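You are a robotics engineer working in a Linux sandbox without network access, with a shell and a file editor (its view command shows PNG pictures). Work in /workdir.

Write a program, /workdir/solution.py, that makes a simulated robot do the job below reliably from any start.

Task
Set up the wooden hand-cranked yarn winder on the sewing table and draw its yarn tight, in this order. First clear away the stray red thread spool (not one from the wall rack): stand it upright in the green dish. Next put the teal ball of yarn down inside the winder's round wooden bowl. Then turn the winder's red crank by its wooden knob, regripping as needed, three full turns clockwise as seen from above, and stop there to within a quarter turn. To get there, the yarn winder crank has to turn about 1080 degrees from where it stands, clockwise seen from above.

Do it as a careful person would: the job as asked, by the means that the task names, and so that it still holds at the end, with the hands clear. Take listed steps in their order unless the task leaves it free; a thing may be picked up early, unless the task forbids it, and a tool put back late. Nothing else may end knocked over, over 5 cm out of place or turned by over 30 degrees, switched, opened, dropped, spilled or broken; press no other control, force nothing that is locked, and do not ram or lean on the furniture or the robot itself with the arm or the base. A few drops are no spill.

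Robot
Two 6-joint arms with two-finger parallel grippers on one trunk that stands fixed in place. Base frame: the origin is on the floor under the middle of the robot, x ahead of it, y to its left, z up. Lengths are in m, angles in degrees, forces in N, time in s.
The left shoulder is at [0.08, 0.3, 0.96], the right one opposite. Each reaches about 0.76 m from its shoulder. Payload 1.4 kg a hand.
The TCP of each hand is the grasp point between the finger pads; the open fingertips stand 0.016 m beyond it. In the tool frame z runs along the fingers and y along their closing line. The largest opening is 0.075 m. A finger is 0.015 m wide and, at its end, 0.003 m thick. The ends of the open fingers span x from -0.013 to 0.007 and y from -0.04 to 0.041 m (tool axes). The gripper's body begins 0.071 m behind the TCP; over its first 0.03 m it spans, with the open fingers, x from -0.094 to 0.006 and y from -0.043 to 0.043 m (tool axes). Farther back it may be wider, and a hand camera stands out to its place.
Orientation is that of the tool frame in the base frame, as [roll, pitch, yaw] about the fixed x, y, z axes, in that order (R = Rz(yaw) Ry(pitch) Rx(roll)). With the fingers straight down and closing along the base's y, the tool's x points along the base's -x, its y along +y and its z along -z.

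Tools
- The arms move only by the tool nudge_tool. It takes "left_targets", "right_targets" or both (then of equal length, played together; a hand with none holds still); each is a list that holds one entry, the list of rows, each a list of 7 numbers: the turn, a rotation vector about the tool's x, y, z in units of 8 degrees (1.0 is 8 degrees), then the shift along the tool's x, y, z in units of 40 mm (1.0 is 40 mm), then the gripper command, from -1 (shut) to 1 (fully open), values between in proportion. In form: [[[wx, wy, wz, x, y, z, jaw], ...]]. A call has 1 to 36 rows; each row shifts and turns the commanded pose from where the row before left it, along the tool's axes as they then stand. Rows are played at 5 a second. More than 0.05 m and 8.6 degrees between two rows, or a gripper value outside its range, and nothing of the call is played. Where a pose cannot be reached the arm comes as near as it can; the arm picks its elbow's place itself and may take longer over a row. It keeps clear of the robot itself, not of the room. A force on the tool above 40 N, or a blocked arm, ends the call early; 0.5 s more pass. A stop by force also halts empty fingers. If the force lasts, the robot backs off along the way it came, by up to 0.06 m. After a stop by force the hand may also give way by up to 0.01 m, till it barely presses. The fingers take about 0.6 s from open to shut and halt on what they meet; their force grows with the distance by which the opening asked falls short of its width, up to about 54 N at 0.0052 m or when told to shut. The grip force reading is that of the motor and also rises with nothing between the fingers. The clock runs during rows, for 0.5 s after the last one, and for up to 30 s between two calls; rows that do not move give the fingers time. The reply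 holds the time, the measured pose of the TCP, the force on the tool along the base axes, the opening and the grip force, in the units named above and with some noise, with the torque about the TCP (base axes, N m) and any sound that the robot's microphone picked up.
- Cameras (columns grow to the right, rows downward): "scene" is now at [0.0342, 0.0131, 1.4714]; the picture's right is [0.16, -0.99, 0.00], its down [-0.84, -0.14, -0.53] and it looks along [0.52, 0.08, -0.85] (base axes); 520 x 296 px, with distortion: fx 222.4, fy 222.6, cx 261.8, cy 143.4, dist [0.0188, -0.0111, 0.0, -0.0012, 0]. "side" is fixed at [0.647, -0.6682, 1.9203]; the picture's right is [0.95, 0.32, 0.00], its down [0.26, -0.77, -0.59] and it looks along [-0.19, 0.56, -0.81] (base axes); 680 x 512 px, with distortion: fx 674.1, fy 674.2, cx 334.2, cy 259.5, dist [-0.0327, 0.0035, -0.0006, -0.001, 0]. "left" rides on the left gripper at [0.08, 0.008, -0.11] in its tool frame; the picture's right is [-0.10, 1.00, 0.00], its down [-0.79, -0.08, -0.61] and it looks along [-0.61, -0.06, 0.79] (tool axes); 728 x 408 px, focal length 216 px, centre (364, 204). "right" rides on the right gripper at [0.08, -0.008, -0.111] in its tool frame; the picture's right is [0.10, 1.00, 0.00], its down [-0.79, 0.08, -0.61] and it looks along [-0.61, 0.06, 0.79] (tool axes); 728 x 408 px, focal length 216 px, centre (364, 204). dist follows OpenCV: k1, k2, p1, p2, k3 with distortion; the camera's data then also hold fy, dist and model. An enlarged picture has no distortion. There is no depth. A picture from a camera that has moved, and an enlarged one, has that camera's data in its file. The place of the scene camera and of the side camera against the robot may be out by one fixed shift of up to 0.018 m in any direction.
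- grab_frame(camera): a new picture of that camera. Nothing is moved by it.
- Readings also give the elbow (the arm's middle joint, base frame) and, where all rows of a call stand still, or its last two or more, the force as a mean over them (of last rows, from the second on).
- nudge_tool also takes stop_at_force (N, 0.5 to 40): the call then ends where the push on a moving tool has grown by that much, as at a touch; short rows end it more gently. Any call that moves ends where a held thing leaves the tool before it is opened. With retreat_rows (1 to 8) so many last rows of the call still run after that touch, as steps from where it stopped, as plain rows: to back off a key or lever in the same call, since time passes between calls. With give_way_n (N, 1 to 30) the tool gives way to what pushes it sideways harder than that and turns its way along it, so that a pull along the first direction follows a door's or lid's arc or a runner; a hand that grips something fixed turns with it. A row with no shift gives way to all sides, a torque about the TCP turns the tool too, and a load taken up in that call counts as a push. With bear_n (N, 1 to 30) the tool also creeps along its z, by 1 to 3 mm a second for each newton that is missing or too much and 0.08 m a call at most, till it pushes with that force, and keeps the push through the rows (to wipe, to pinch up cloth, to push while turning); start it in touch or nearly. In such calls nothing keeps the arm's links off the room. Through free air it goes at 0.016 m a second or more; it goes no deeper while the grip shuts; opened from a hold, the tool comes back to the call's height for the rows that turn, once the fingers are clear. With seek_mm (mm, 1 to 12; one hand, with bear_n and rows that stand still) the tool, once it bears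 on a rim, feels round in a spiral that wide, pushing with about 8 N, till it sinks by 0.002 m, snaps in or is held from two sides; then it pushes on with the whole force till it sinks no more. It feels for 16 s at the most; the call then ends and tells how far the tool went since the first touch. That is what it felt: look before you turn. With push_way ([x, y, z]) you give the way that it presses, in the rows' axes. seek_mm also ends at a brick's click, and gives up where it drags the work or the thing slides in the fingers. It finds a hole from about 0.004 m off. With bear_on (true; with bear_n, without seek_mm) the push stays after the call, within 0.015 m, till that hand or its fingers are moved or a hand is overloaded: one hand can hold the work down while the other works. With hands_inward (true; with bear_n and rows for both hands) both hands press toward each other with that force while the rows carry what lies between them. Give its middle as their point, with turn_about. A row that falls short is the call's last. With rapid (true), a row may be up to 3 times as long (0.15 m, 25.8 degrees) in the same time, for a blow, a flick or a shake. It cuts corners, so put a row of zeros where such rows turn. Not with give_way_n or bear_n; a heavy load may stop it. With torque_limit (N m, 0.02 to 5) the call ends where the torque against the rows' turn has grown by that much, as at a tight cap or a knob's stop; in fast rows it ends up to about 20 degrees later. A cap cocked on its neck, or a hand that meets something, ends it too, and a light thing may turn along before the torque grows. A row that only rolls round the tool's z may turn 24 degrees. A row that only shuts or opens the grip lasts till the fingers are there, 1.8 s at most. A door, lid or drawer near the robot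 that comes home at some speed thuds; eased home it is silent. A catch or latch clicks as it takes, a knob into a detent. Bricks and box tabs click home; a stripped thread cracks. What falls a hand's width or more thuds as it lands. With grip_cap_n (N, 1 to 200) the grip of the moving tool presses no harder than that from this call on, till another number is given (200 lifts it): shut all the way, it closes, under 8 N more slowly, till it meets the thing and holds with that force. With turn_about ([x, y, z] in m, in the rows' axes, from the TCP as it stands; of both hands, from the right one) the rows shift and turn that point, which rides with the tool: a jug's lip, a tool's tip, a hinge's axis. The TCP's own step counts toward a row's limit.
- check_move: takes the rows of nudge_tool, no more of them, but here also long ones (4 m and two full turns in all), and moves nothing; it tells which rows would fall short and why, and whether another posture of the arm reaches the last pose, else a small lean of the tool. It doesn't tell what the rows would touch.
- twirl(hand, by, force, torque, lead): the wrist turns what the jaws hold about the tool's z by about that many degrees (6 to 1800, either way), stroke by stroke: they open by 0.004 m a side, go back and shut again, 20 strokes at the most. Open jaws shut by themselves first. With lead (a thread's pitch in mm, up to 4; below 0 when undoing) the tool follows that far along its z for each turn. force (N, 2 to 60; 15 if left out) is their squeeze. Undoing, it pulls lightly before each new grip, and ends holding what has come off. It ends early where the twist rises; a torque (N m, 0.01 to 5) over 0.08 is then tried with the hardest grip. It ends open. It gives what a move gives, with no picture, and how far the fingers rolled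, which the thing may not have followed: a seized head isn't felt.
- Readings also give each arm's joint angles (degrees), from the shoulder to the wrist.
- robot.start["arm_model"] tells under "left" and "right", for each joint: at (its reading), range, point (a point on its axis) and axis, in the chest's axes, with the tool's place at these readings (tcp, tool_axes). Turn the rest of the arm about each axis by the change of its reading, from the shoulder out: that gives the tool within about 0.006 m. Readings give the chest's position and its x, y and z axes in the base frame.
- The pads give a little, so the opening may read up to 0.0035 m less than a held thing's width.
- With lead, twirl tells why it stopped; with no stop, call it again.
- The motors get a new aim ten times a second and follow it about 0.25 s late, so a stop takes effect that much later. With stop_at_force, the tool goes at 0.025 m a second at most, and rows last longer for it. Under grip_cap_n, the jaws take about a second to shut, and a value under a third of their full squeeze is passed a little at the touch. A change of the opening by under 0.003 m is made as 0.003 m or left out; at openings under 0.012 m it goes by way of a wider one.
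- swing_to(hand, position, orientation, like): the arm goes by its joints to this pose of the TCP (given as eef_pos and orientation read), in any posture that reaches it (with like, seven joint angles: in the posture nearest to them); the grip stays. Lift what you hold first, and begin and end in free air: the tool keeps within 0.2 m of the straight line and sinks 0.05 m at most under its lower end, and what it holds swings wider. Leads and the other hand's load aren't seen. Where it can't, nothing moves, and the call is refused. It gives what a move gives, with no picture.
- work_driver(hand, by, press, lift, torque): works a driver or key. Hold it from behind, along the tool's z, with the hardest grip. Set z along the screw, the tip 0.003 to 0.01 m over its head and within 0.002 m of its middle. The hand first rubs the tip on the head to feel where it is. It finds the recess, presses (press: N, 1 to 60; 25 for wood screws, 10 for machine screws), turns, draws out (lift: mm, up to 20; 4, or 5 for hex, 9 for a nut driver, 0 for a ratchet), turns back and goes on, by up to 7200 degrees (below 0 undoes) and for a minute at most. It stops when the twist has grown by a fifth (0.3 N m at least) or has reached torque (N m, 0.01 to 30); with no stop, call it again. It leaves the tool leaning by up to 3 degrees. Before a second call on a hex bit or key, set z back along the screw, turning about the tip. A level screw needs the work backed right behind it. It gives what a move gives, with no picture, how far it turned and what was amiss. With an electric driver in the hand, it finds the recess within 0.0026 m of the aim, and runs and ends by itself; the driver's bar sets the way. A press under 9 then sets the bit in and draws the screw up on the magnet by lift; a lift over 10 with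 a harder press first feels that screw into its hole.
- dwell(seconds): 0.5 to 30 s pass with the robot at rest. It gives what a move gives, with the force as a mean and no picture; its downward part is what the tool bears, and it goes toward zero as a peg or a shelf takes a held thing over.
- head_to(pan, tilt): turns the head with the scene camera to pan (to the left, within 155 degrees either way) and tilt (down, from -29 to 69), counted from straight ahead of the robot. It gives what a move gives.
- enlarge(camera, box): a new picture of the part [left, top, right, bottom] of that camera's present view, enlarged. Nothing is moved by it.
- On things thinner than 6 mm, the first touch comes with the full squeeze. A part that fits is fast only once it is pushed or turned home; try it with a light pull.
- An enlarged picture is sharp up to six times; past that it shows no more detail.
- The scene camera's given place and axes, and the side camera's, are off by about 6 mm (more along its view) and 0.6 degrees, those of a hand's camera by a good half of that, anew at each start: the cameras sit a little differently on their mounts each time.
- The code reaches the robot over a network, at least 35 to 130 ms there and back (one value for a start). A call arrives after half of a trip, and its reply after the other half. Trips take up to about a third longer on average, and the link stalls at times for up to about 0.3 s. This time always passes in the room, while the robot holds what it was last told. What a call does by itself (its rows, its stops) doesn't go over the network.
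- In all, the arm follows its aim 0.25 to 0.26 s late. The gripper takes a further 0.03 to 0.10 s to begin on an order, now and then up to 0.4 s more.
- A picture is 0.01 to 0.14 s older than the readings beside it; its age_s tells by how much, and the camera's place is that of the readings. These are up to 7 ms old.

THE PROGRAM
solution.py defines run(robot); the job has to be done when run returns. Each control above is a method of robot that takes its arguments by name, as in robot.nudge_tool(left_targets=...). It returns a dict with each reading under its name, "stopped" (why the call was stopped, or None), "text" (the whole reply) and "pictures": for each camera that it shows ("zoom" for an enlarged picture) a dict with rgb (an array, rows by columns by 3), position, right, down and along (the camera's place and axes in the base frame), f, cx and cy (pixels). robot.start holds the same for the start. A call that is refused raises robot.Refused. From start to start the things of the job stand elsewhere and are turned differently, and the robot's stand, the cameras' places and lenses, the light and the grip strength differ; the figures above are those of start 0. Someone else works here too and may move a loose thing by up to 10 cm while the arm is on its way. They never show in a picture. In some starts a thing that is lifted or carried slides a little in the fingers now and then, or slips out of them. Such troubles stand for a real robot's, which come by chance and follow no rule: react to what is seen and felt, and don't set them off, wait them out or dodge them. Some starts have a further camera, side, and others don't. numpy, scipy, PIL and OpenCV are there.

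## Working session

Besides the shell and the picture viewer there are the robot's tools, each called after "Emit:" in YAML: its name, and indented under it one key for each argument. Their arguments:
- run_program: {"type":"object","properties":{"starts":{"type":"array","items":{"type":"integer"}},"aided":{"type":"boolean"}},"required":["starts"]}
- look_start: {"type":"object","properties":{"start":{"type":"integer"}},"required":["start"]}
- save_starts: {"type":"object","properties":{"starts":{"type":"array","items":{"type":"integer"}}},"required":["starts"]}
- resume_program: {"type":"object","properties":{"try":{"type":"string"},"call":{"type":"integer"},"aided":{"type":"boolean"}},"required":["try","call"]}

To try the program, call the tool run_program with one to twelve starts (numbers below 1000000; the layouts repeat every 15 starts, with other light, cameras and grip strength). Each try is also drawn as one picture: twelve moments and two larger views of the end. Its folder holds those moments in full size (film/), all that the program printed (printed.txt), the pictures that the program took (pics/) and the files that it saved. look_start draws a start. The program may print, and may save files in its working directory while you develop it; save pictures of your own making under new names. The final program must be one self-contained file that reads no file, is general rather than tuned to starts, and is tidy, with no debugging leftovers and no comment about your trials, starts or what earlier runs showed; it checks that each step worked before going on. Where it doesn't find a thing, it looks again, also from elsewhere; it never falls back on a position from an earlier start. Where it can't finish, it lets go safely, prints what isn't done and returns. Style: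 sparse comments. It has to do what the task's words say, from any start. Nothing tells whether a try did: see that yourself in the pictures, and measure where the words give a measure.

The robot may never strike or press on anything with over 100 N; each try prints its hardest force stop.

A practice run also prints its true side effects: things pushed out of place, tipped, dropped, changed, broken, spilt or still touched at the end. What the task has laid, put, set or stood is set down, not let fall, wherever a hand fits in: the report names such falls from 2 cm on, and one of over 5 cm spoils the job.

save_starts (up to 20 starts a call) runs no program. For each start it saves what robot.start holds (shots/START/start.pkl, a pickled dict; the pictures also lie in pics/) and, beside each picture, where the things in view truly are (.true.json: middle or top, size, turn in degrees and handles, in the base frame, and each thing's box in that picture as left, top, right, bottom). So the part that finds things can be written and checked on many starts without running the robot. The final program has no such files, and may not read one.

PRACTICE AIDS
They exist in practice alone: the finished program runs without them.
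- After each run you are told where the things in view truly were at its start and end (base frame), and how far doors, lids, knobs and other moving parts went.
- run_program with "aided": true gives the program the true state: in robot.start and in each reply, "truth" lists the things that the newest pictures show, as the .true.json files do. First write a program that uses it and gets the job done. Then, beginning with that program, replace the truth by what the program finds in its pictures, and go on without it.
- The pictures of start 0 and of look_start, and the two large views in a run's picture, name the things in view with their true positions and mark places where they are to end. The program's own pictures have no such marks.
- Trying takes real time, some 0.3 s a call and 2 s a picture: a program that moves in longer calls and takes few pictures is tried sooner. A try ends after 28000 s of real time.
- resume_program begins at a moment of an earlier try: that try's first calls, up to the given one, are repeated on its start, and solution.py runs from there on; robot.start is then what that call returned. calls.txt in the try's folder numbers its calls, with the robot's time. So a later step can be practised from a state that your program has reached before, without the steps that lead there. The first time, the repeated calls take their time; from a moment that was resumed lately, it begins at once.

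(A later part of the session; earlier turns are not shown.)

View /workdir/m_scene.png

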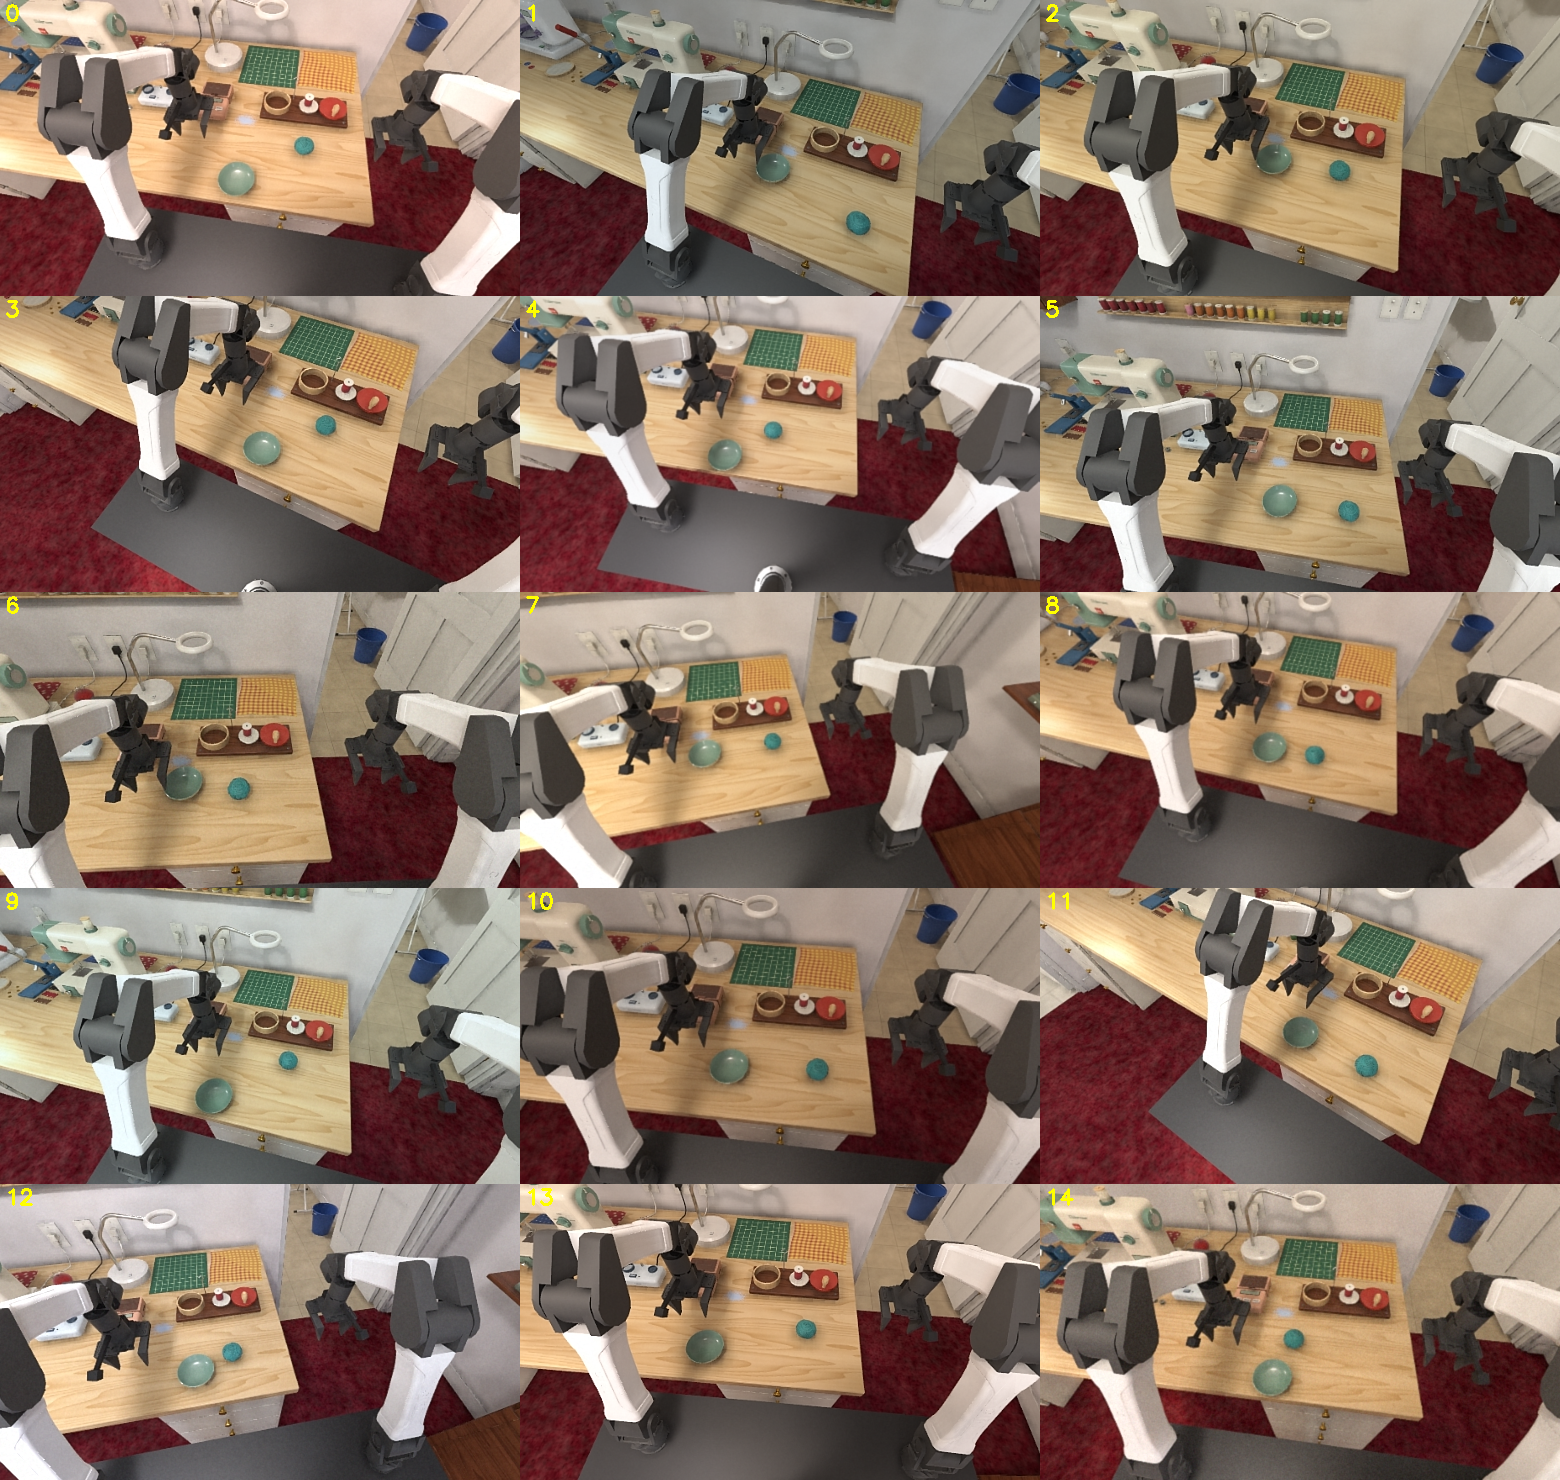

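```bash
cd /workdir; cat > kin.py <<'E'
import numpy as np
from scipy.spatial.transform import Rotation as Rot
J=[0,1,3,4,5,6]
class Kin:
    def __init__(s,model,chest):
        s.at=np.radians(np.array(model['at']))[J]; s.rng=np.radians(np.array(model['range']))[J]
        s.pt=np.array(model['point'])[J]+np.array(chest); ax=np.array(model['axis'])[J]; s.ax=ax/np.linalg.norm(ax,axis=1)[:,None]
        s.tcp=np.array(model['tcp'])+np.array(chest); s.R0=Rot.from_matrix(np.array(model['tool_axes']).T).as_matrix()
    def fk(s,q):
        R=np.eye(3);t=np.zeros(3);P=[];A=[]
        for i in range(6):
            P.append(R@s.pt[i]+t);A.append(R@s.ax[i])
            Ri=Rot.from_rotvec(s.ax[i]*(q[i]-s.at[i])).as_matrix()
            t=t+R@(s.pt[i]-Ri@s.pt[i]);R=R@Ri
        return R@s.tcp+t,R@s.R0,np.array(P),np.array(A)
    def ik(s,p,R,q=None):
        q=s.at.copy() if q is None else q.copy()
        for it in range(100):
            pp,RR,P,A=s.fk(q)
            e=np.r_[p-pp,0.2*Rot.from_matrix(R@RR.T).as_rotvec()]
            if np.linalg.norm(e)<1e-4: break
            Jm=np.vstack([np.cross(A,pp-P).T,0.2*A.T])
            dq=Jm.T@np.linalg.solve(Jm@Jm.T+1e-4*np.eye(6),e)
            dq*=min(1,0.3/np.abs(dq).max())
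            q=np.clip(q+dq,s.rng[:,0],s.rng[:,1])
        return q,np.linalg.norm(e)
def tool(az,tilt):
    az,tilt=np.radians([az,tilt]); h=np.array([np.cos(az),np.sin(az),0]); up=np.array([0,0,1.])
    z=h*np.sin(tilt)-up*np.cos(tilt); y=np.cross(up,h); return np.c_[np.cross(y,z),y,z]
if __name__=='__main__':
    import pickle
    s=pickle.load(open('shots/0/start.pkl','rb'))
    K={h:Kin(s['arm_model'][h],s['chest position']) for h in('left','right')}
    for name,p in [('spool',(0.63,-0.06,.845)),('spool',(0.63,-0.01,.845)),('spool',(0.63,.04,.845)),('spool',(0.68,.04,.845)),('spool',(0.68,-.06,.845)),
        ('bowl',(0.63,0.055,.835)),('bowl',(0.63,0.155,.835)),('bowl',(0.68,0.055,.835)),('bowl',(0.68,0.155,.835)),
        ('knob',(0.668,-0.155,.855)),('knob',(0.668,-0.055,.855)),('knob',(0.718,-0.155,.855)),('knob',(0.716,-0.042,.855)),
        ('dish',(0.453,.235,.817)),('dish',(0.288,.231,.817)),('dish',(0.301,.146,.817))]:
        out=[]
        for h in K:
            b=K[h].pt[0]; az=np.degrees(np.arctan2(p[1]-b[1],p[0]-b[0]))
            ok=[]
            for t in range(0,91,5):
                q,e=K[h].ik(np.array(p),tool(az,t))
                if e<1e-3: ok.append((t,round(np.degrees(q[2]))))
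            out.append((h,ok[:3],ok[-1:]))
        print(name,p,out)
E
python3 kin.py
cat > solution.py <<'E'
import numpy as np, pickle, time
from scipy.spatial.transform import Rotation as Rot
def tool(az,tilt):
    az,tilt=np.radians([az,tilt]); h=np.array([np.cos(az),np.sin(az),0]); up=np.array([0,0,1.])
    z=h*np.sin(tilt)-up*np.cos(tilt); y=np.cross(up,h); return np.c_[np.cross(y,z),y,z]
def pose(r,h): return np.array(r[h+'_eef_pos']),Rot.from_euler('xyz',r[h+'_orientation'],degrees=True).as_matrix()
def run(robot):
    log=[]
    s=robot.start
    print([m for m in dir(robot) if not m.startswith('_')])
    print(s.keys())
    def show(tag,r):
        log.append((tag,dict(r)))
        print('---',tag,list(r.keys()),list(r.get('pictures',{})))
        print(r['text'])
    show('z1',robot.enlarge(camera='side',box=[370,275,500,470]))
    show('z2',robot.enlarge(camera='scene',box=[255,80,355,135]))
    cmd={h:pose(s,h) for h in('left','right')}
    def move(h,p,R,jaw=1,step=0.02,**k):
        p0,R0=cmd[h]; rv=Rot.from_matrix(R0.T@R).as_rotvec()
        n=int(max(np.ceil(np.linalg.norm(p-p0)/step),np.ceil(np.degrees(np.linalg.norm(rv))/6),1))
        rows=[];Rc=R0
        for i in range(n):
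            rows.append([*(np.degrees(rv)/n/8),*(Rc.T@(p-p0)/n/0.04),jaw]); Rc=Rc@Rot.from_rotvec(rv/n).as_matrix()
        rows=[[float(x) for x in r] for r in rows]
        t=time.time()
        r=robot.nudge_tool(**{h+'_targets':[rows]},**k)
        cmd[h]=(p,R); pm,Rm=pose(r,h)
        print('dt',time.time()-t,'err mm',np.round((pm-p)*1000,1),'deg',np.round(np.degrees(Rot.from_matrix(Rm@R.T).as_rotvec()),1))
        return r
    p,R=cmd['right']
    show('still',move('right',p,R))
    move('right',p,R);move('right',p,R)
    move('right',p+[0,0,0.1],R)
    move('right',p+[0,0,0.1],R)
    move('right',p+[0,0,0.1],R)
    show('a',move('right',np.array([0.55,-0.10,0.99]),tool(23,35)))
    show('dw',robot.dwell(seconds=1))
    show('g',robot.grab_frame(camera='right'))
    show('b',move('right',np.array([0.57,-0.09,0.92]),tool(23,50)))
    show('z3',robot.enlarge(camera='right',box=[200,0,500,200]))
    show('z4',robot.enlarge(camera='side',box=[280,300,480,470]))
    show('c',move('right',np.array([0.56,-0.09,0.90]),tool(23,60)))
    show('z5',robot.enlarge(camera='side',box=[280,300,480,470]))
    show('z6',robot.enlarge(camera='scene',box=[280,80,420,200]))
    show('chk',robot.check_move(right_targets=[[[0,0,0,0,0,5,1],[0,0,0,0,0,5,1]]]))
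    show('d',move('left',np.array([0.46,0.12,0.88]),tool(-90,50)))
    show('z7',robot.enlarge(camera='left',box=[200,0,530,230]))
    pickle.dump(log,open('log.pkl','wb'))
E
```

```text
spool (0.63, -0.06, 0.845) [('left', [(50, 39), (55, 53), (60, 63)], [(90, 85)]), ('right', [(35, 34), (40, 52), (45, 64)], [(90, 104)])]
spool (0.63, -0.01, 0.845) [('left', [(40, 14), (45, 45), (50, 58)], [(90, 94)]), ('right', [(40, 34), (45, 52), (50, 63)], [(90, 97)])]
spool (0.63, 0.04, 0.845) [('left', [(35, 18), (40, 46), (45, 60)], [(90, 101)]), ('right', [(45, 28), (50, 48), (55, 59)], [(90, 89)])]
spool (0.68, 0.04, 0.845) [('left', [(50, 41), (55, 54), (60, 64)], [(90, 86)]), ('right', [(60, 40), (65, 51), (70, 59)], [(90, 71)])]
spool (0.68, -0.06, 0.845) [('left', [(60, 27), (65, 44), (70, 53)], [(90, 67)]), ('right', [(45, 26), (50, 47), (55, 59)], [(90, 88)])]
bowl (0.63, 0.055, 0.835) [('left', [(35, 34), (40, 52), (45, 64)], [(90, 103)]), ('right', [(50, 43), (55, 56), (60, 64)], [(90, 85)])]
bowl (0.63, 0.155, 0.835) [('left', [(30, 45), (35, 59), (40, 70)], [(90, 112)]), ('right', [(65, 31), (70, 44), (75, 51)], [(90, 59)])]
bowl (0.68, 0.055, 0.835) [('left', [(45, 26), (50, 47), (55, 58)], [(90, 87)]), ('right', [(60, 33), (65, 46), (70, 55)], [(90, 67)])]
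bowl (0.68, 0.155, 0.835) [('left', [(40, 39), (45, 55), (50, 65)], [(90, 97)]), ('right', [(85, 14), (90, 21)], [(90, 21)])]
knob (0.668, -0.155, 0.855) [('left', [(80, 31), (85, 37), (90, 40)], [(90, 40)]), ('right', [(35, 14), (40, 46), (45, 59)], [(90, 102)])]
knob (0.668, -0.055, 0.855) [('left', [(55, 14), (60, 42), (65, 53)], [(90, 73)]), ('right', [(45, 37), (50, 53), (55, 63)], [(90, 92)])]
knob (0.718, -0.155, 0.855) [('left', [], []), ('right', [(50, 38), (55, 53), (60, 62)], [(90, 86)])]
knob (0.716, -0.042, 0.855) [('left', [(70, 33), (75, 43), (80, 50)], [(90, 55)]), ('right', [(60, 41), (65, 53), (70, 60)], [(90, 73)])]
dish (0.453, 0.235, 0.817) [('left', [(0, 80), (5, 87), (10, 95)], [(75, 157)]), ('right', [(45, 34), (50, 50), (55, 61)], [(90, 87)])]
dish (0.288, 0.231, 0.817) [('left', [(0, 128), (5, 133), (10, 138)], [(45, 172)]), ('right', [(25, 38), (30, 55), (35, 66)], [(90, 114)])]
dish (0.301, 0.146, 0.817) [('left', [(0, 116), (5, 121), (10, 126)], [(55, 172)]), ('right', [(10, 44), (15, 58), (20, 69)], [(85, 133)])]
```

Emit:
run_program:
  starts: [0]
  aided: true

```text
start 0: the program ran to its end; ended at 18 s after 20 calls; force stops 0; side effects: none; picture: runs/002_start0/film.png
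truly, at the start (base frame, m): thread spool middle [0.63, -0.06, 0.839], turned 90.0 degrees; button dish middle [0.301, 0.146, 0.795], turned -160.0 degrees; leftover yarn middle [0.452, -0.058, 0.809], turned 160.0 degrees; yarn bowl top [0.63, 0.055, 0.798], turned -90.0 degrees; yarn winder crank middle [0.625, -0.155, 0.82], turned to 90.0 degrees (shut 0.0, open 360.0); label maker word key middle [0.558, 0.3, 0.822], slid to -0.0 (shut 0.0, open 0.002); label maker power key middle [0.558, 0.334, 0.822], slid to -0.0 (shut 0.0, open 0.002); label maker print key middle [0.558, 0.266, 0.822], slid to -0.0 (shut 0.0, open 0.002); label maker middle [0.61, 0.3, 0.8], turned -90.0 degrees; tape cover middle [0.653, 0.3, 0.822], turned to -0.0 degrees (shut 0.0, open 100.0); winder spindle middle [0.612, 0.475, 0.823], turned to 0.0 degrees (shut 0.0, open 360.0); bobbin winder start key middle [0.575, 0.534, 0.822], slid to -0.0 (shut 0.0, open 0.002); bobbin winder middle [0.6, 0.52, 0.806], turned -90.0 degrees; yarn winder platter middle [0.63, -0.065, 0.813], turned to 270.0 degrees (shut 0.0, open 360.0); empty bobbin middle [0.54, 0.63, 0.786], turned 90.0 degrees; thread spool middle [0.737, 0.442, 0.803], turned -64.0 degrees
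truly, at the end (base frame, m): thread spool middle [0.63, -0.06, 0.839], turned 90.0 degrees; button dish middle [0.301, 0.146, 0.795], turned -160.0 degrees; leftover yarn middle [0.452, -0.058, 0.809], turned 160.0 degrees; yarn bowl top [0.63, 0.055, 0.798], turned -90.0 degrees; yarn winder crank middle [0.625, -0.155, 0.82], turned to 90.0 degrees (shut 0.0, open 360.0); yarn winder platter middle [0.63, -0.065, 0.813], turned to 270.0 degrees (shut 0.0, open 360.0); label maker print key middle [0.558, 0.266, 0.822], slid to -0.0 (shut 0.0, open 0.002); label maker word key middle [0.558, 0.3, 0.822], slid to -0.0 (shut 0.0, open 0.002); label maker power key middle [0.558, 0.334, 0.822], slid to -0.0 (shut 0.0, open 0.002); label maker middle [0.61, 0.3, 0.8], turned -90.0 degrees; tape cover middle [0.653, 0.3, 0.822], turned to -0.0 degrees (shut 0.0, open 100.0); notions drawer middle [0.442, -0.02, 0.633], slid to 0.0 (shut 0.0, open 0.368); quilt block middle [0.882, -0.144, 0.781], its own corners [[0.764, -0.014, 0.781], [0.751, -0.253, 0.781], [0.992, -0.268, 0.781], [1.005, -0.029, 0.781]], 100% lying open; winder spindle middle [0.612, 0.475, 0.823], turned to 0.0 degrees (shut 0.0, open 360.0); cutting mat middle [0.875, 0.113, 0.781], turned -90.0 degrees; magnifier lamp button middle [0.835, 0.31, 0.822], slid to -0.0 (shut 0.0, open 0.002)
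truly, parts that move: yarn winder crank turns from 0 (shut) to 360 (open) degrees: 90 at the start, 90 to 90 on the way, 90 at the end; label maker word key slides from 0 (shut) to 2 (open) mm: -0 at the start, -0 to -0 on the way, -0 at the end; label maker power key slides from 0 (shut) to 2 (open) mm: -0 at the start, -0 to -0 on the way, -0 at the end; label maker print key slides from 0 (shut) to 2 (open) mm: -0 at the start, -0 to -0 on the way, -0 at the end; tape cover turns from 0 (shut) to 100 (open) degrees: -0 at the start, -0 to -0 on the way, -0 at the end; winder spindle turns from 0 (shut) to 360 (open) degrees: 0 at the start, 0 to 0 on the way, 0 at the end; bobbin winder start key slides from 0 (shut) to 2 (open) mm: -0 at the start, -0 to -0 on the way, -0 at the end; yarn winder platter turns from 0 (shut) to 360 (open) degrees: 270 at the start, 270 to 270 on the way, 270 at the end
_elbow: [0.1979, 0.3009, 1.196]
right_eef_pos: [0.5619, -0.0929, 0.8923]
right_orientation: [-179.8, 58.9, -157.1]
right_ft_force: [6.5, 2.2, -1.1]
right_torque: [-0.03, 0.12, 0.02]
right_finger_gap: 0.075
right_grip_force: 0.1
right_joint angles: [22.4, 29.0, 0.0, 107.6, -15.6, 89.8, -0.3]
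right_elbow: [0.197, -0.2442, 1.1911]
right joints allow a turn about the tool's z of: [120.0, -120.0]
chest position: [0.0, -0.0, 0.9599]
chest axes: [[1.0, 0.0, 0.0], [0.0, 1.0, 0.0], [0.0, 0.0, 1.0]]
head pan, tilt: [9.2, 58.2]
--- z5 ['stopped', 'text', '3.00 times; it has an f, cx and cy of its own', 'truth', 'pictures'] ['zoom']
3.00 times; it has an f, cx and cy of its own
--- z6 ['stopped', 'text', '2.47 times; it has an f, cx and cy of its own', 'truth', 'pictures'] ['zoom']
2.47 times; it has an f, cx and cy of its own
--- chk ['stopped', 'text', 'right hand would fall short', 'truth', 'pictures'] []
right hand would fall short: row 2 (row 2: the arm is stretched; short by 0.191 m and 0.0 degrees; no clear posture reaches the last pose from here)
dt 3.483734130859375 err mm [-0.7  1.6  0. ] deg [ 0.3 -0.2  0.6]
--- d ['stopped', 'text', 't', 'left_eef_pos', 'left_orientation', 'left_ft_force', 'left_torque', 'left_finger_gap', 'left_grip_force', 'left_joint angles', 'left_elbow', 'right_eef_pos', 'right_orientation', 'right_ft_force', 'right_torque', 'right_finger_gap', 'right_grip_force', 'right_joint angles', 'right_elbow', "left joints allow a turn about the tool's z of", 'chest position', 'chest axes', 'head pan, tilt', 'truth', 'pictures'] []
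t: 18.1
left_eef_pos: [0.4593, 0.1216, 0.88]
left_orientation: [179.7, 49.7, 90.4]
left_ft_force: [-3.5, -0.4, 0.4]
left_torque: [0.04, 0.01, 0.04]
left_finger_gap: 0.075
left_grip_force: 0.1
left_joint angles: [11.4, 30.5, 0.0, 95.2, 40.3, 41.8, -71.9]
left_elbow: [0.2111, 0.27, 1.1869]
right_eef_pos: [0.5618, -0.0929, 0.8921]
right_orientation: [-179.9, 58.9, -157.2]
right_ft_force: [5.8, 1.6, -0.5]
right_torque: [-0.03, 0.02, 0.01]
right_finger_gap: 0.075
right_grip_force: 0.1
right_joint angles: [22.4, 29.0, 0.0, 107.6, -15.5, 89.7, -0.2]
right_elbow: [0.197, -0.2442, 1.1911]
left joints allow a turn about the tool's z of: [40.0, -200.0]
chest position: [0.0, -0.0, 0.9599]
chest axes: [[1.0, 0.0, 0.0], [0.0, 1.0, 0.0], [0.0, 0.0, 1.0]]
head pan, tilt: [9.2, 58.2]
--- z7 ['stopped', 'text', '1.77 times; it has an f, cx and cy of its own', 'truth', 'pictures'] ['zoom']
1.77 times; it has an f, cx and cy of its own
```

```bash
cd /workdir; ls -R runs/002_start0; cat runs/002_start0/calls.txt | cut -c1-200; grep -v -E '^(left_|chest|head)' runs/002_start0/printed.txt | cut -c1-400 | head -150
```

```text
runs/002_start0:
calls.txt
film
film.png
log.pkl
pics
printed.txt
solution.py

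runs/002_start0/film:
00_0s.png
01_0s.png
02_5s.png
03_5s.png
04_5s.png
05_11s.png
06_11s.png
07_18s.png
08_18s.png
09_18s.png
10_18s.png
11_18s.png

runs/002_start0/pics:
000_left.json
000_left.png
000_right.json
000_right.png
000_scene.json
000_scene.png
000_side.json
000_side.png
001_zoom.json
001_zoom.png
002_zoom.json
002_zoom.png
013_right.json
013_right.png
015_zoom.json
015_zoom.png
016_zoom.json
016_zoom.png
018_zoom.json
018_zoom.png
019_zoom.json
019_zoom.png
023_zoom.json
023_zoom.png
1 0.1 s enlarge
2 0.2 s enlarge
3 1.1 s nudge_tool
4 1.9 s nudge_tool
5 2.8 s nudge_tool
6 4.4 s nudge_tool
7 5.2 s nudge_tool
8 6.1 s nudge_tool
9 9.3 s nudge_tool
10 10.9 s dwell
11 11.0 s grab_frame
12 12.5 s nudge_tool
13 12.6 s enlarge
14 12.7 s enlarge
15 13.8 s nudge_tool
16 13.9 s enlarge
17 14.0 s enlarge
18 14.1 s check_move
19 18.1 s nudge_tool
20 18.3 s enlarge
['Refused', 'start']
dict_keys(['stopped', 'text', 't', 'left_eef_pos', 'left_orientation', 'left_ft_force', 'left_torque', 'left_finger_gap', 'left_grip_force', 'left_joint angles', 'left_elbow', 'right_eef_pos', 'right_orientation', 'right_ft_force', 'right_torque', 'right_finger_gap', 'right_grip_force', 'right_joint angles', 'right_elbow', 'chest position', 'chest axes', 'head pan, tilt', 'truth', 'pictures', 'arm
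--- z1 ['stopped', 'text', '2.62 times; it has an f, cx and cy of its own', 'truth', 'pictures'] ['zoom']
2.62 times; it has an f, cx and cy of its own
--- z2 ['stopped', 'text', '5.21 times; it has an f, cx and cy of its own', 'truth', 'pictures'] ['zoom']
5.21 times; it has an f, cx and cy of its own
dt 0.7446913719177246 err mm [0.  0.3 0. ] deg [0. 0. 0.]
--- still ['stopped', 'text', 't', 'left_eef_pos', 'left_orientation', 'left_ft_force', 'left_mean force', 'left_torque', 'left_finger_gap', 'left_grip_force', 'left_joint angles', 'left_elbow', 'right_eef_pos', 'right_orientation', 'right_ft_force', 'right_mean force', 'right_torque', 'right_finger_gap', 'right_grip_force', 'right_joint angles', 'right_elbow', "right joints allow a turn about the
t: 1.1
right_eef_pos: [0.3978, -0.2982, 0.8842]
right_orientation: [-179.7, 0.1, -179.4]
right_ft_force: [0.3, 0.4, 0.8]
right_mean force: [0.19, 0.07, -0.24]
right_torque: [-0.02, -0.02, 0.0]
right_finger_gap: 0.075
right_grip_force: 0.0
right_joint angles: [0.4, 26.8, 0.0, 93.3, 59.7, 90.3, -0.2]
right_elbow: [0.1991, -0.2989, 1.1961]
right joints allow a turn about the tool's z of: [120.0, -120.0]
dt 0.7174129486083984 err mm [0.  0.3 0. ] deg [0. 0. 0.]
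dt 0.7058639526367188 err mm [0.  0.3 0. ] deg [0. 0. 0.]
dt 1.404055118560791 err mm [-0.5  0.  -3.1] deg [-0.   0.5 -0. ]
dt 0.7060670852661133 err mm [-0.4  0.  -3.1] deg [-0.   0.4 -0. ]
dt 0.8499147891998291 err mm [-0.4  0.  -3.1] deg [-0.   0.4 -0. ]
dt 2.7770118713378906 err mm [-2.  -1.8  1.9] deg [ 0.2  0.2 -0.4]
--- a ['stopped', 'text', 't', 'left_eef_pos', 'left_orientation', 'left_ft_force', 'left_torque', 'left_finger_gap', 'left_grip_force', 'left_joint angles', 'left_elbow', 'right_eef_pos', 'right_orientation', 'right_ft_force', 'right_torque', 'right_finger_gap', 'right_grip_force', 'right_joint angles', 'right_elbow', "right joints allow a turn about the tool's z of", 'chest position', 'chest axe
t: 9.3
right_eef_pos: [0.548, -0.1018, 0.9919]
right_orientation: [179.7, 34.9, -157.6]
right_ft_force: [-2.7, -1.1, -1.1]
right_torque: [0.01, 0.06, 0.02]
right_finger_gap: 0.075
right_grip_force: 0.0
right_joint angles: [21.9, 36.3, 0.0, 58.0, 50.8, 89.4, -0.4]
right_elbow: [0.224, -0.234, 1.1729]
right joints allow a turn about the tool's z of: [120.0, -120.0]
--- dw ['stopped', 'text', 't', 'left_eef_pos', 'left_orientation', 'left_ft_force', 'left_mean force', 'left_torque', 'left_finger_gap', 'left_grip_force', 'left_joint angles', 'left_elbow', 'right_eef_pos', 'right_orientation', 'right_ft_force', 'right_mean force', 'right_torque', 'right_finger_gap', 'right_grip_force', 'right_joint angles', 'right_elbow', 'chest position', 'chest axes', 'head p
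t: 10.9
right_eef_pos: [0.5479, -0.1018, 0.9919]
right_orientation: [179.7, 34.9, -157.6]
right_ft_force: [-3.9, -2.3, -0.8]
right_mean force: [-3.66, -1.9, -0.99]
right_torque: [0.0, 0.06, 0.01]
right_finger_gap: 0.075
right_grip_force: 0.1
right_joint angles: [21.9, 36.3, 0.0, 58.0, 50.8, 89.3, -0.4]
right_elbow: [0.224, -0.234, 1.1729]
--- g ['stopped', 'text', 'taken', 'truth', 'pictures'] ['right']
taken
dt 1.2883663177490234 err mm [ 0.5 -0.4 -7.5] deg [-0.4  0.8 -0.2]
--- b ['stopped', 'text', 't', 'left_eef_pos', 'left_orientation', 'left_ft_force', 'left_torque', 'left_finger_gap', 'left_grip_force', 'left_joint angles', 'left_elbow', 'right_eef_pos', 'right_orientation', 'right_ft_force', 'right_torque', 'right_finger_gap', 'right_grip_force', 'right_joint angles', 'right_elbow', "right joints allow a turn about the tool's z of", 'chest position', 'chest axe
t: 12.5
right_eef_pos: [0.5705, -0.0904, 0.9125]
right_orientation: [-179.9, 49.1, -157.1]
right_ft_force: [4.2, 2.5, 0.6]
right_torque: [0.04, 0.12, 0.0]
right_finger_gap: 0.075
right_grip_force: 0.0
right_joint angles: [22.2, 32.0, 0.0, 90.4, 8.4, 89.6, -0.4]
right_elbow: [0.2079, -0.2387, 1.184]
right joints allow a turn about the tool's z of: [120.0, -120.0]
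--- z3 ['stopped', 'text', '2.04 times; it has an f, cx and cy of its own', 'truth', 'pictures'] ['zoom']
2.04 times; it has an f, cx and cy of its own
--- z4 ['stopped', 'text', '3.00 times; it has an f, cx and cy of its own', 'truth', 'pictures'] ['zoom']
3.00 times; it has an f, cx and cy of its own
dt 0.8753268718719482 err mm [ 1.9 -2.9 -7.7] deg [-0.5  1.  -0.3]
--- c ['stopped', 'text', 't', 'left_eef_pos', 'left_orientation', 'left_ft_force', 'left_torque', 'left_finger_gap', 'left_grip_force', 'left_joint angles', 'left_elbow', 'right_eef_pos', 'right_orientation', 'right_ft_force', 'right_torque', 'right_finger_gap', 'right_grip_force', 'right_joint angles', 'right_elbow', "right joints allow a turn about the tool's z of", 'chest position', 'chest axe
t: 13.8
right_eef_pos: [0.5619, -0.0929, 0.8923]
right_orientation: [-179.8, 58.9, -157.1]
right_ft_force: [6.5, 2.2, -1.1]
right_torque: [-0.03, 0.12, 0.02]
right_finger_gap: 0.075
right_grip_force: 0.1
right_joint angles: [22.4, 29.0, 0.0, 107.6, -15.6, 89.8, -0.3]
right_elbow: [0.197, -0.2442, 1.1911]
right joints allow a turn about the tool's z of: [120.0, -120.0]
--- z5 ['stopped', 'text', '3.00 times; it has an f, cx and cy of its own', 'truth', 'pictures'] ['zoom']
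3.00 times; it has an f, cx and cy of its own
--- z6 ['stopped', 'text', '2.47 times; it has an f, cx and cy of its own', 'truth', 'pictures'] ['zoom']
2.47 times; it has an f, cx and cy of its own
--- chk ['stopped', 'text', 'right hand would fall short', 'truth', 'pictures'] []
right hand would fall short: row 2 (row 2: the arm is stretched; short by 0.191 m and 0.0 degrees; no clear posture reaches the last pose from here)
dt 3.483734130859375 err mm [-0.7  1.6  0. ] deg [ 0.3 -0.2  0.6]
--- d ['stopped', 'text', 't', 'left_eef_pos', 'left_orientation', 'left_ft_force', 'left_torque', 'left_finger_gap', 'left_grip_force', 'left_joint angles', 'left_elbow', 'right_eef_pos', 'right_orientation', 'right_ft_force', 'right_torque', 'right_finger_gap', 'right_grip_force', 'right_joint angles', 'right_elbow', "left joints allow a turn about the tool's z of", 'chest position', 'chest axes
t: 18.1
right_eef_pos: [0.5618, -0.0929, 0.8921]
right_orientation: [-179.9, 58.9, -157.2]
right_ft_force: [5.8, 1.6, -0.5]
right_torque: [-0.03, 0.02, 0.01]
right_finger_gap: 0.075
right_grip_force: 0.1
right_joint angles: [22.4, 29.0, 0.0, 107.6, -15.5, 89.7, -0.2]
right_elbow: [0.197, -0.2442, 1.1911]
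left joints allow a turn about the tool's z of: [40.0, -200.0]
--- z7 ['stopped', 'text', '1.77 times; it has an f, cx and cy of its own', 'truth', 'pictures'] ['zoom']
1.77 times; it has an f, cx and cy of its own
```

View /workdir/runs/002_start0/film.png

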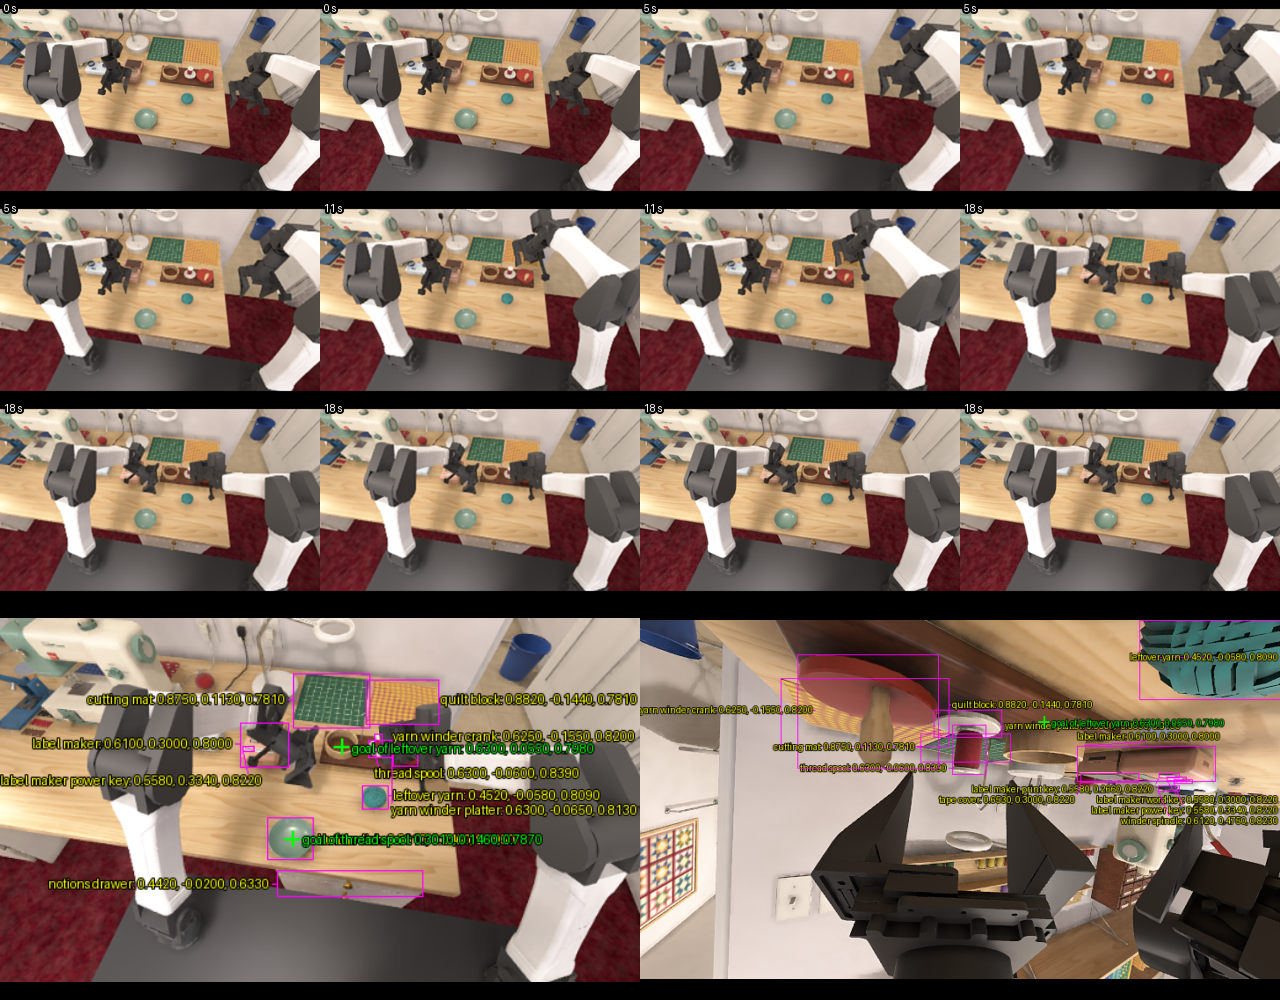

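```bash
cd /workdir/runs/002_start0/pics; python3 -c "
import cv2,numpy as np
fs=['001_zoom','002_zoom','013_right','015_zoom','016_zoom','018_zoom','019_zoom','023_zoom']
ims=[cv2.imread(f+'.png') for f in fs]
print([i.shape for i in ims])
def pad(i): 
    o=np.zeros((512,728,3),np.uint8);o[:i.shape[0],:i.shape[1]]=i;return o
cv2.imwrite('/workdir/a.png',np.vstack([np.hstack([pad(ims[2*r]),pad(ims[2*r+1])]) for r in range(4)]))
"; cat 015_zoom.json 001_zoom.json
```

```text
[(513, 680, 3), (295, 520, 3), (408, 728, 3), (408, 728, 3), (513, 680, 3), (513, 680, 3), (295, 520, 3), (408, 728, 3)]
{"position": [0.4477, -0.1503, 0.9244], "right": [-0.4455, 0.8923, -0.0741], "down": [0.0193, 0.0924, 0.9956], "along": [0.8951, 0.442, -0.0584], "f": 440.8, "cx": 392.6, "cy": 416.2, "age_s": 0.027}{"position": [0.647, -0.6682, 1.9203], "right": [0.9464, 0.323, 0.0], "down": [0.2615, -0.7662, -0.5869], "along": [-0.1896, 0.5555, -0.8096], "f": 1763.0, "cx": 74.9, "cy": -40.8, "age_s": 0.035}Traceback (most recent call last):
  File "<string>", line 8, in <module>
    cv2.imwrite('/workdir/a.png',np.vstack([np.hstack([pad(ims[2*r]),pad(ims[2*r+1])]) for r in range(4)]))
                                                       ~~~^^^^^^^^^^
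  File "<string>", line 7, in pad
    o=np.zeros((512,728,3),np.uint8);o[:i.shape[0],:i.shape[1]]=i;return o
                                     ~^^^^^^^^^^^^^^^^^^^^^^^^^
ValueError: could not broadcast input array from shape (513,680,3) into shape (512,680,3)
```

View /workdir/a.png

```text
The path /workdir/a.png does not exist. Please provide a valid path.
```

```bash
cd /workdir; cat > sheet.py <<'E'
import cv2,numpy as np,sys
def sheet(ims,out,cols=2,w=None,labels=None):
    if w: ims=[cv2.resize(i,(w,int(i.shape[0]*w/i.shape[1])),interpolation=cv2.INTER_AREA) for i in ims]
    W=max(i.shape[1] for i in ims);rows=[]
    for r in range(0,len(ims),cols):
        H=max(i.shape[0] for i in ims[r:r+cols]);o=np.zeros((H,W*cols,3),np.uint8)
        for c,i in enumerate(ims[r:r+cols]):
            o[:i.shape[0],c*W:c*W+i.shape[1]]=i
            if labels: cv2.putText(o,str(labels[r+c]),(c*W+4,16),0,0.5,(0,255,255),1)
        rows.append(o)
    cv2.imwrite(out,np.vstack(rows))
if __name__=='__main__':
    cols=int(sys.argv[1]);w=int(sys.argv[2]);fs=sys.argv[3:]
    sheet([cv2.imread(f) for f in fs],'/workdir/a.png',cols,w or None,[f.split('/')[1][-12:]+' '+f.split('/')[-1][:-4] for f in fs])
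E
python3 sheet.py 2 0 runs/002_start0/pics/0{01,02,13,15,16,18,19,23}_*.png
```

```text
(no output)
```

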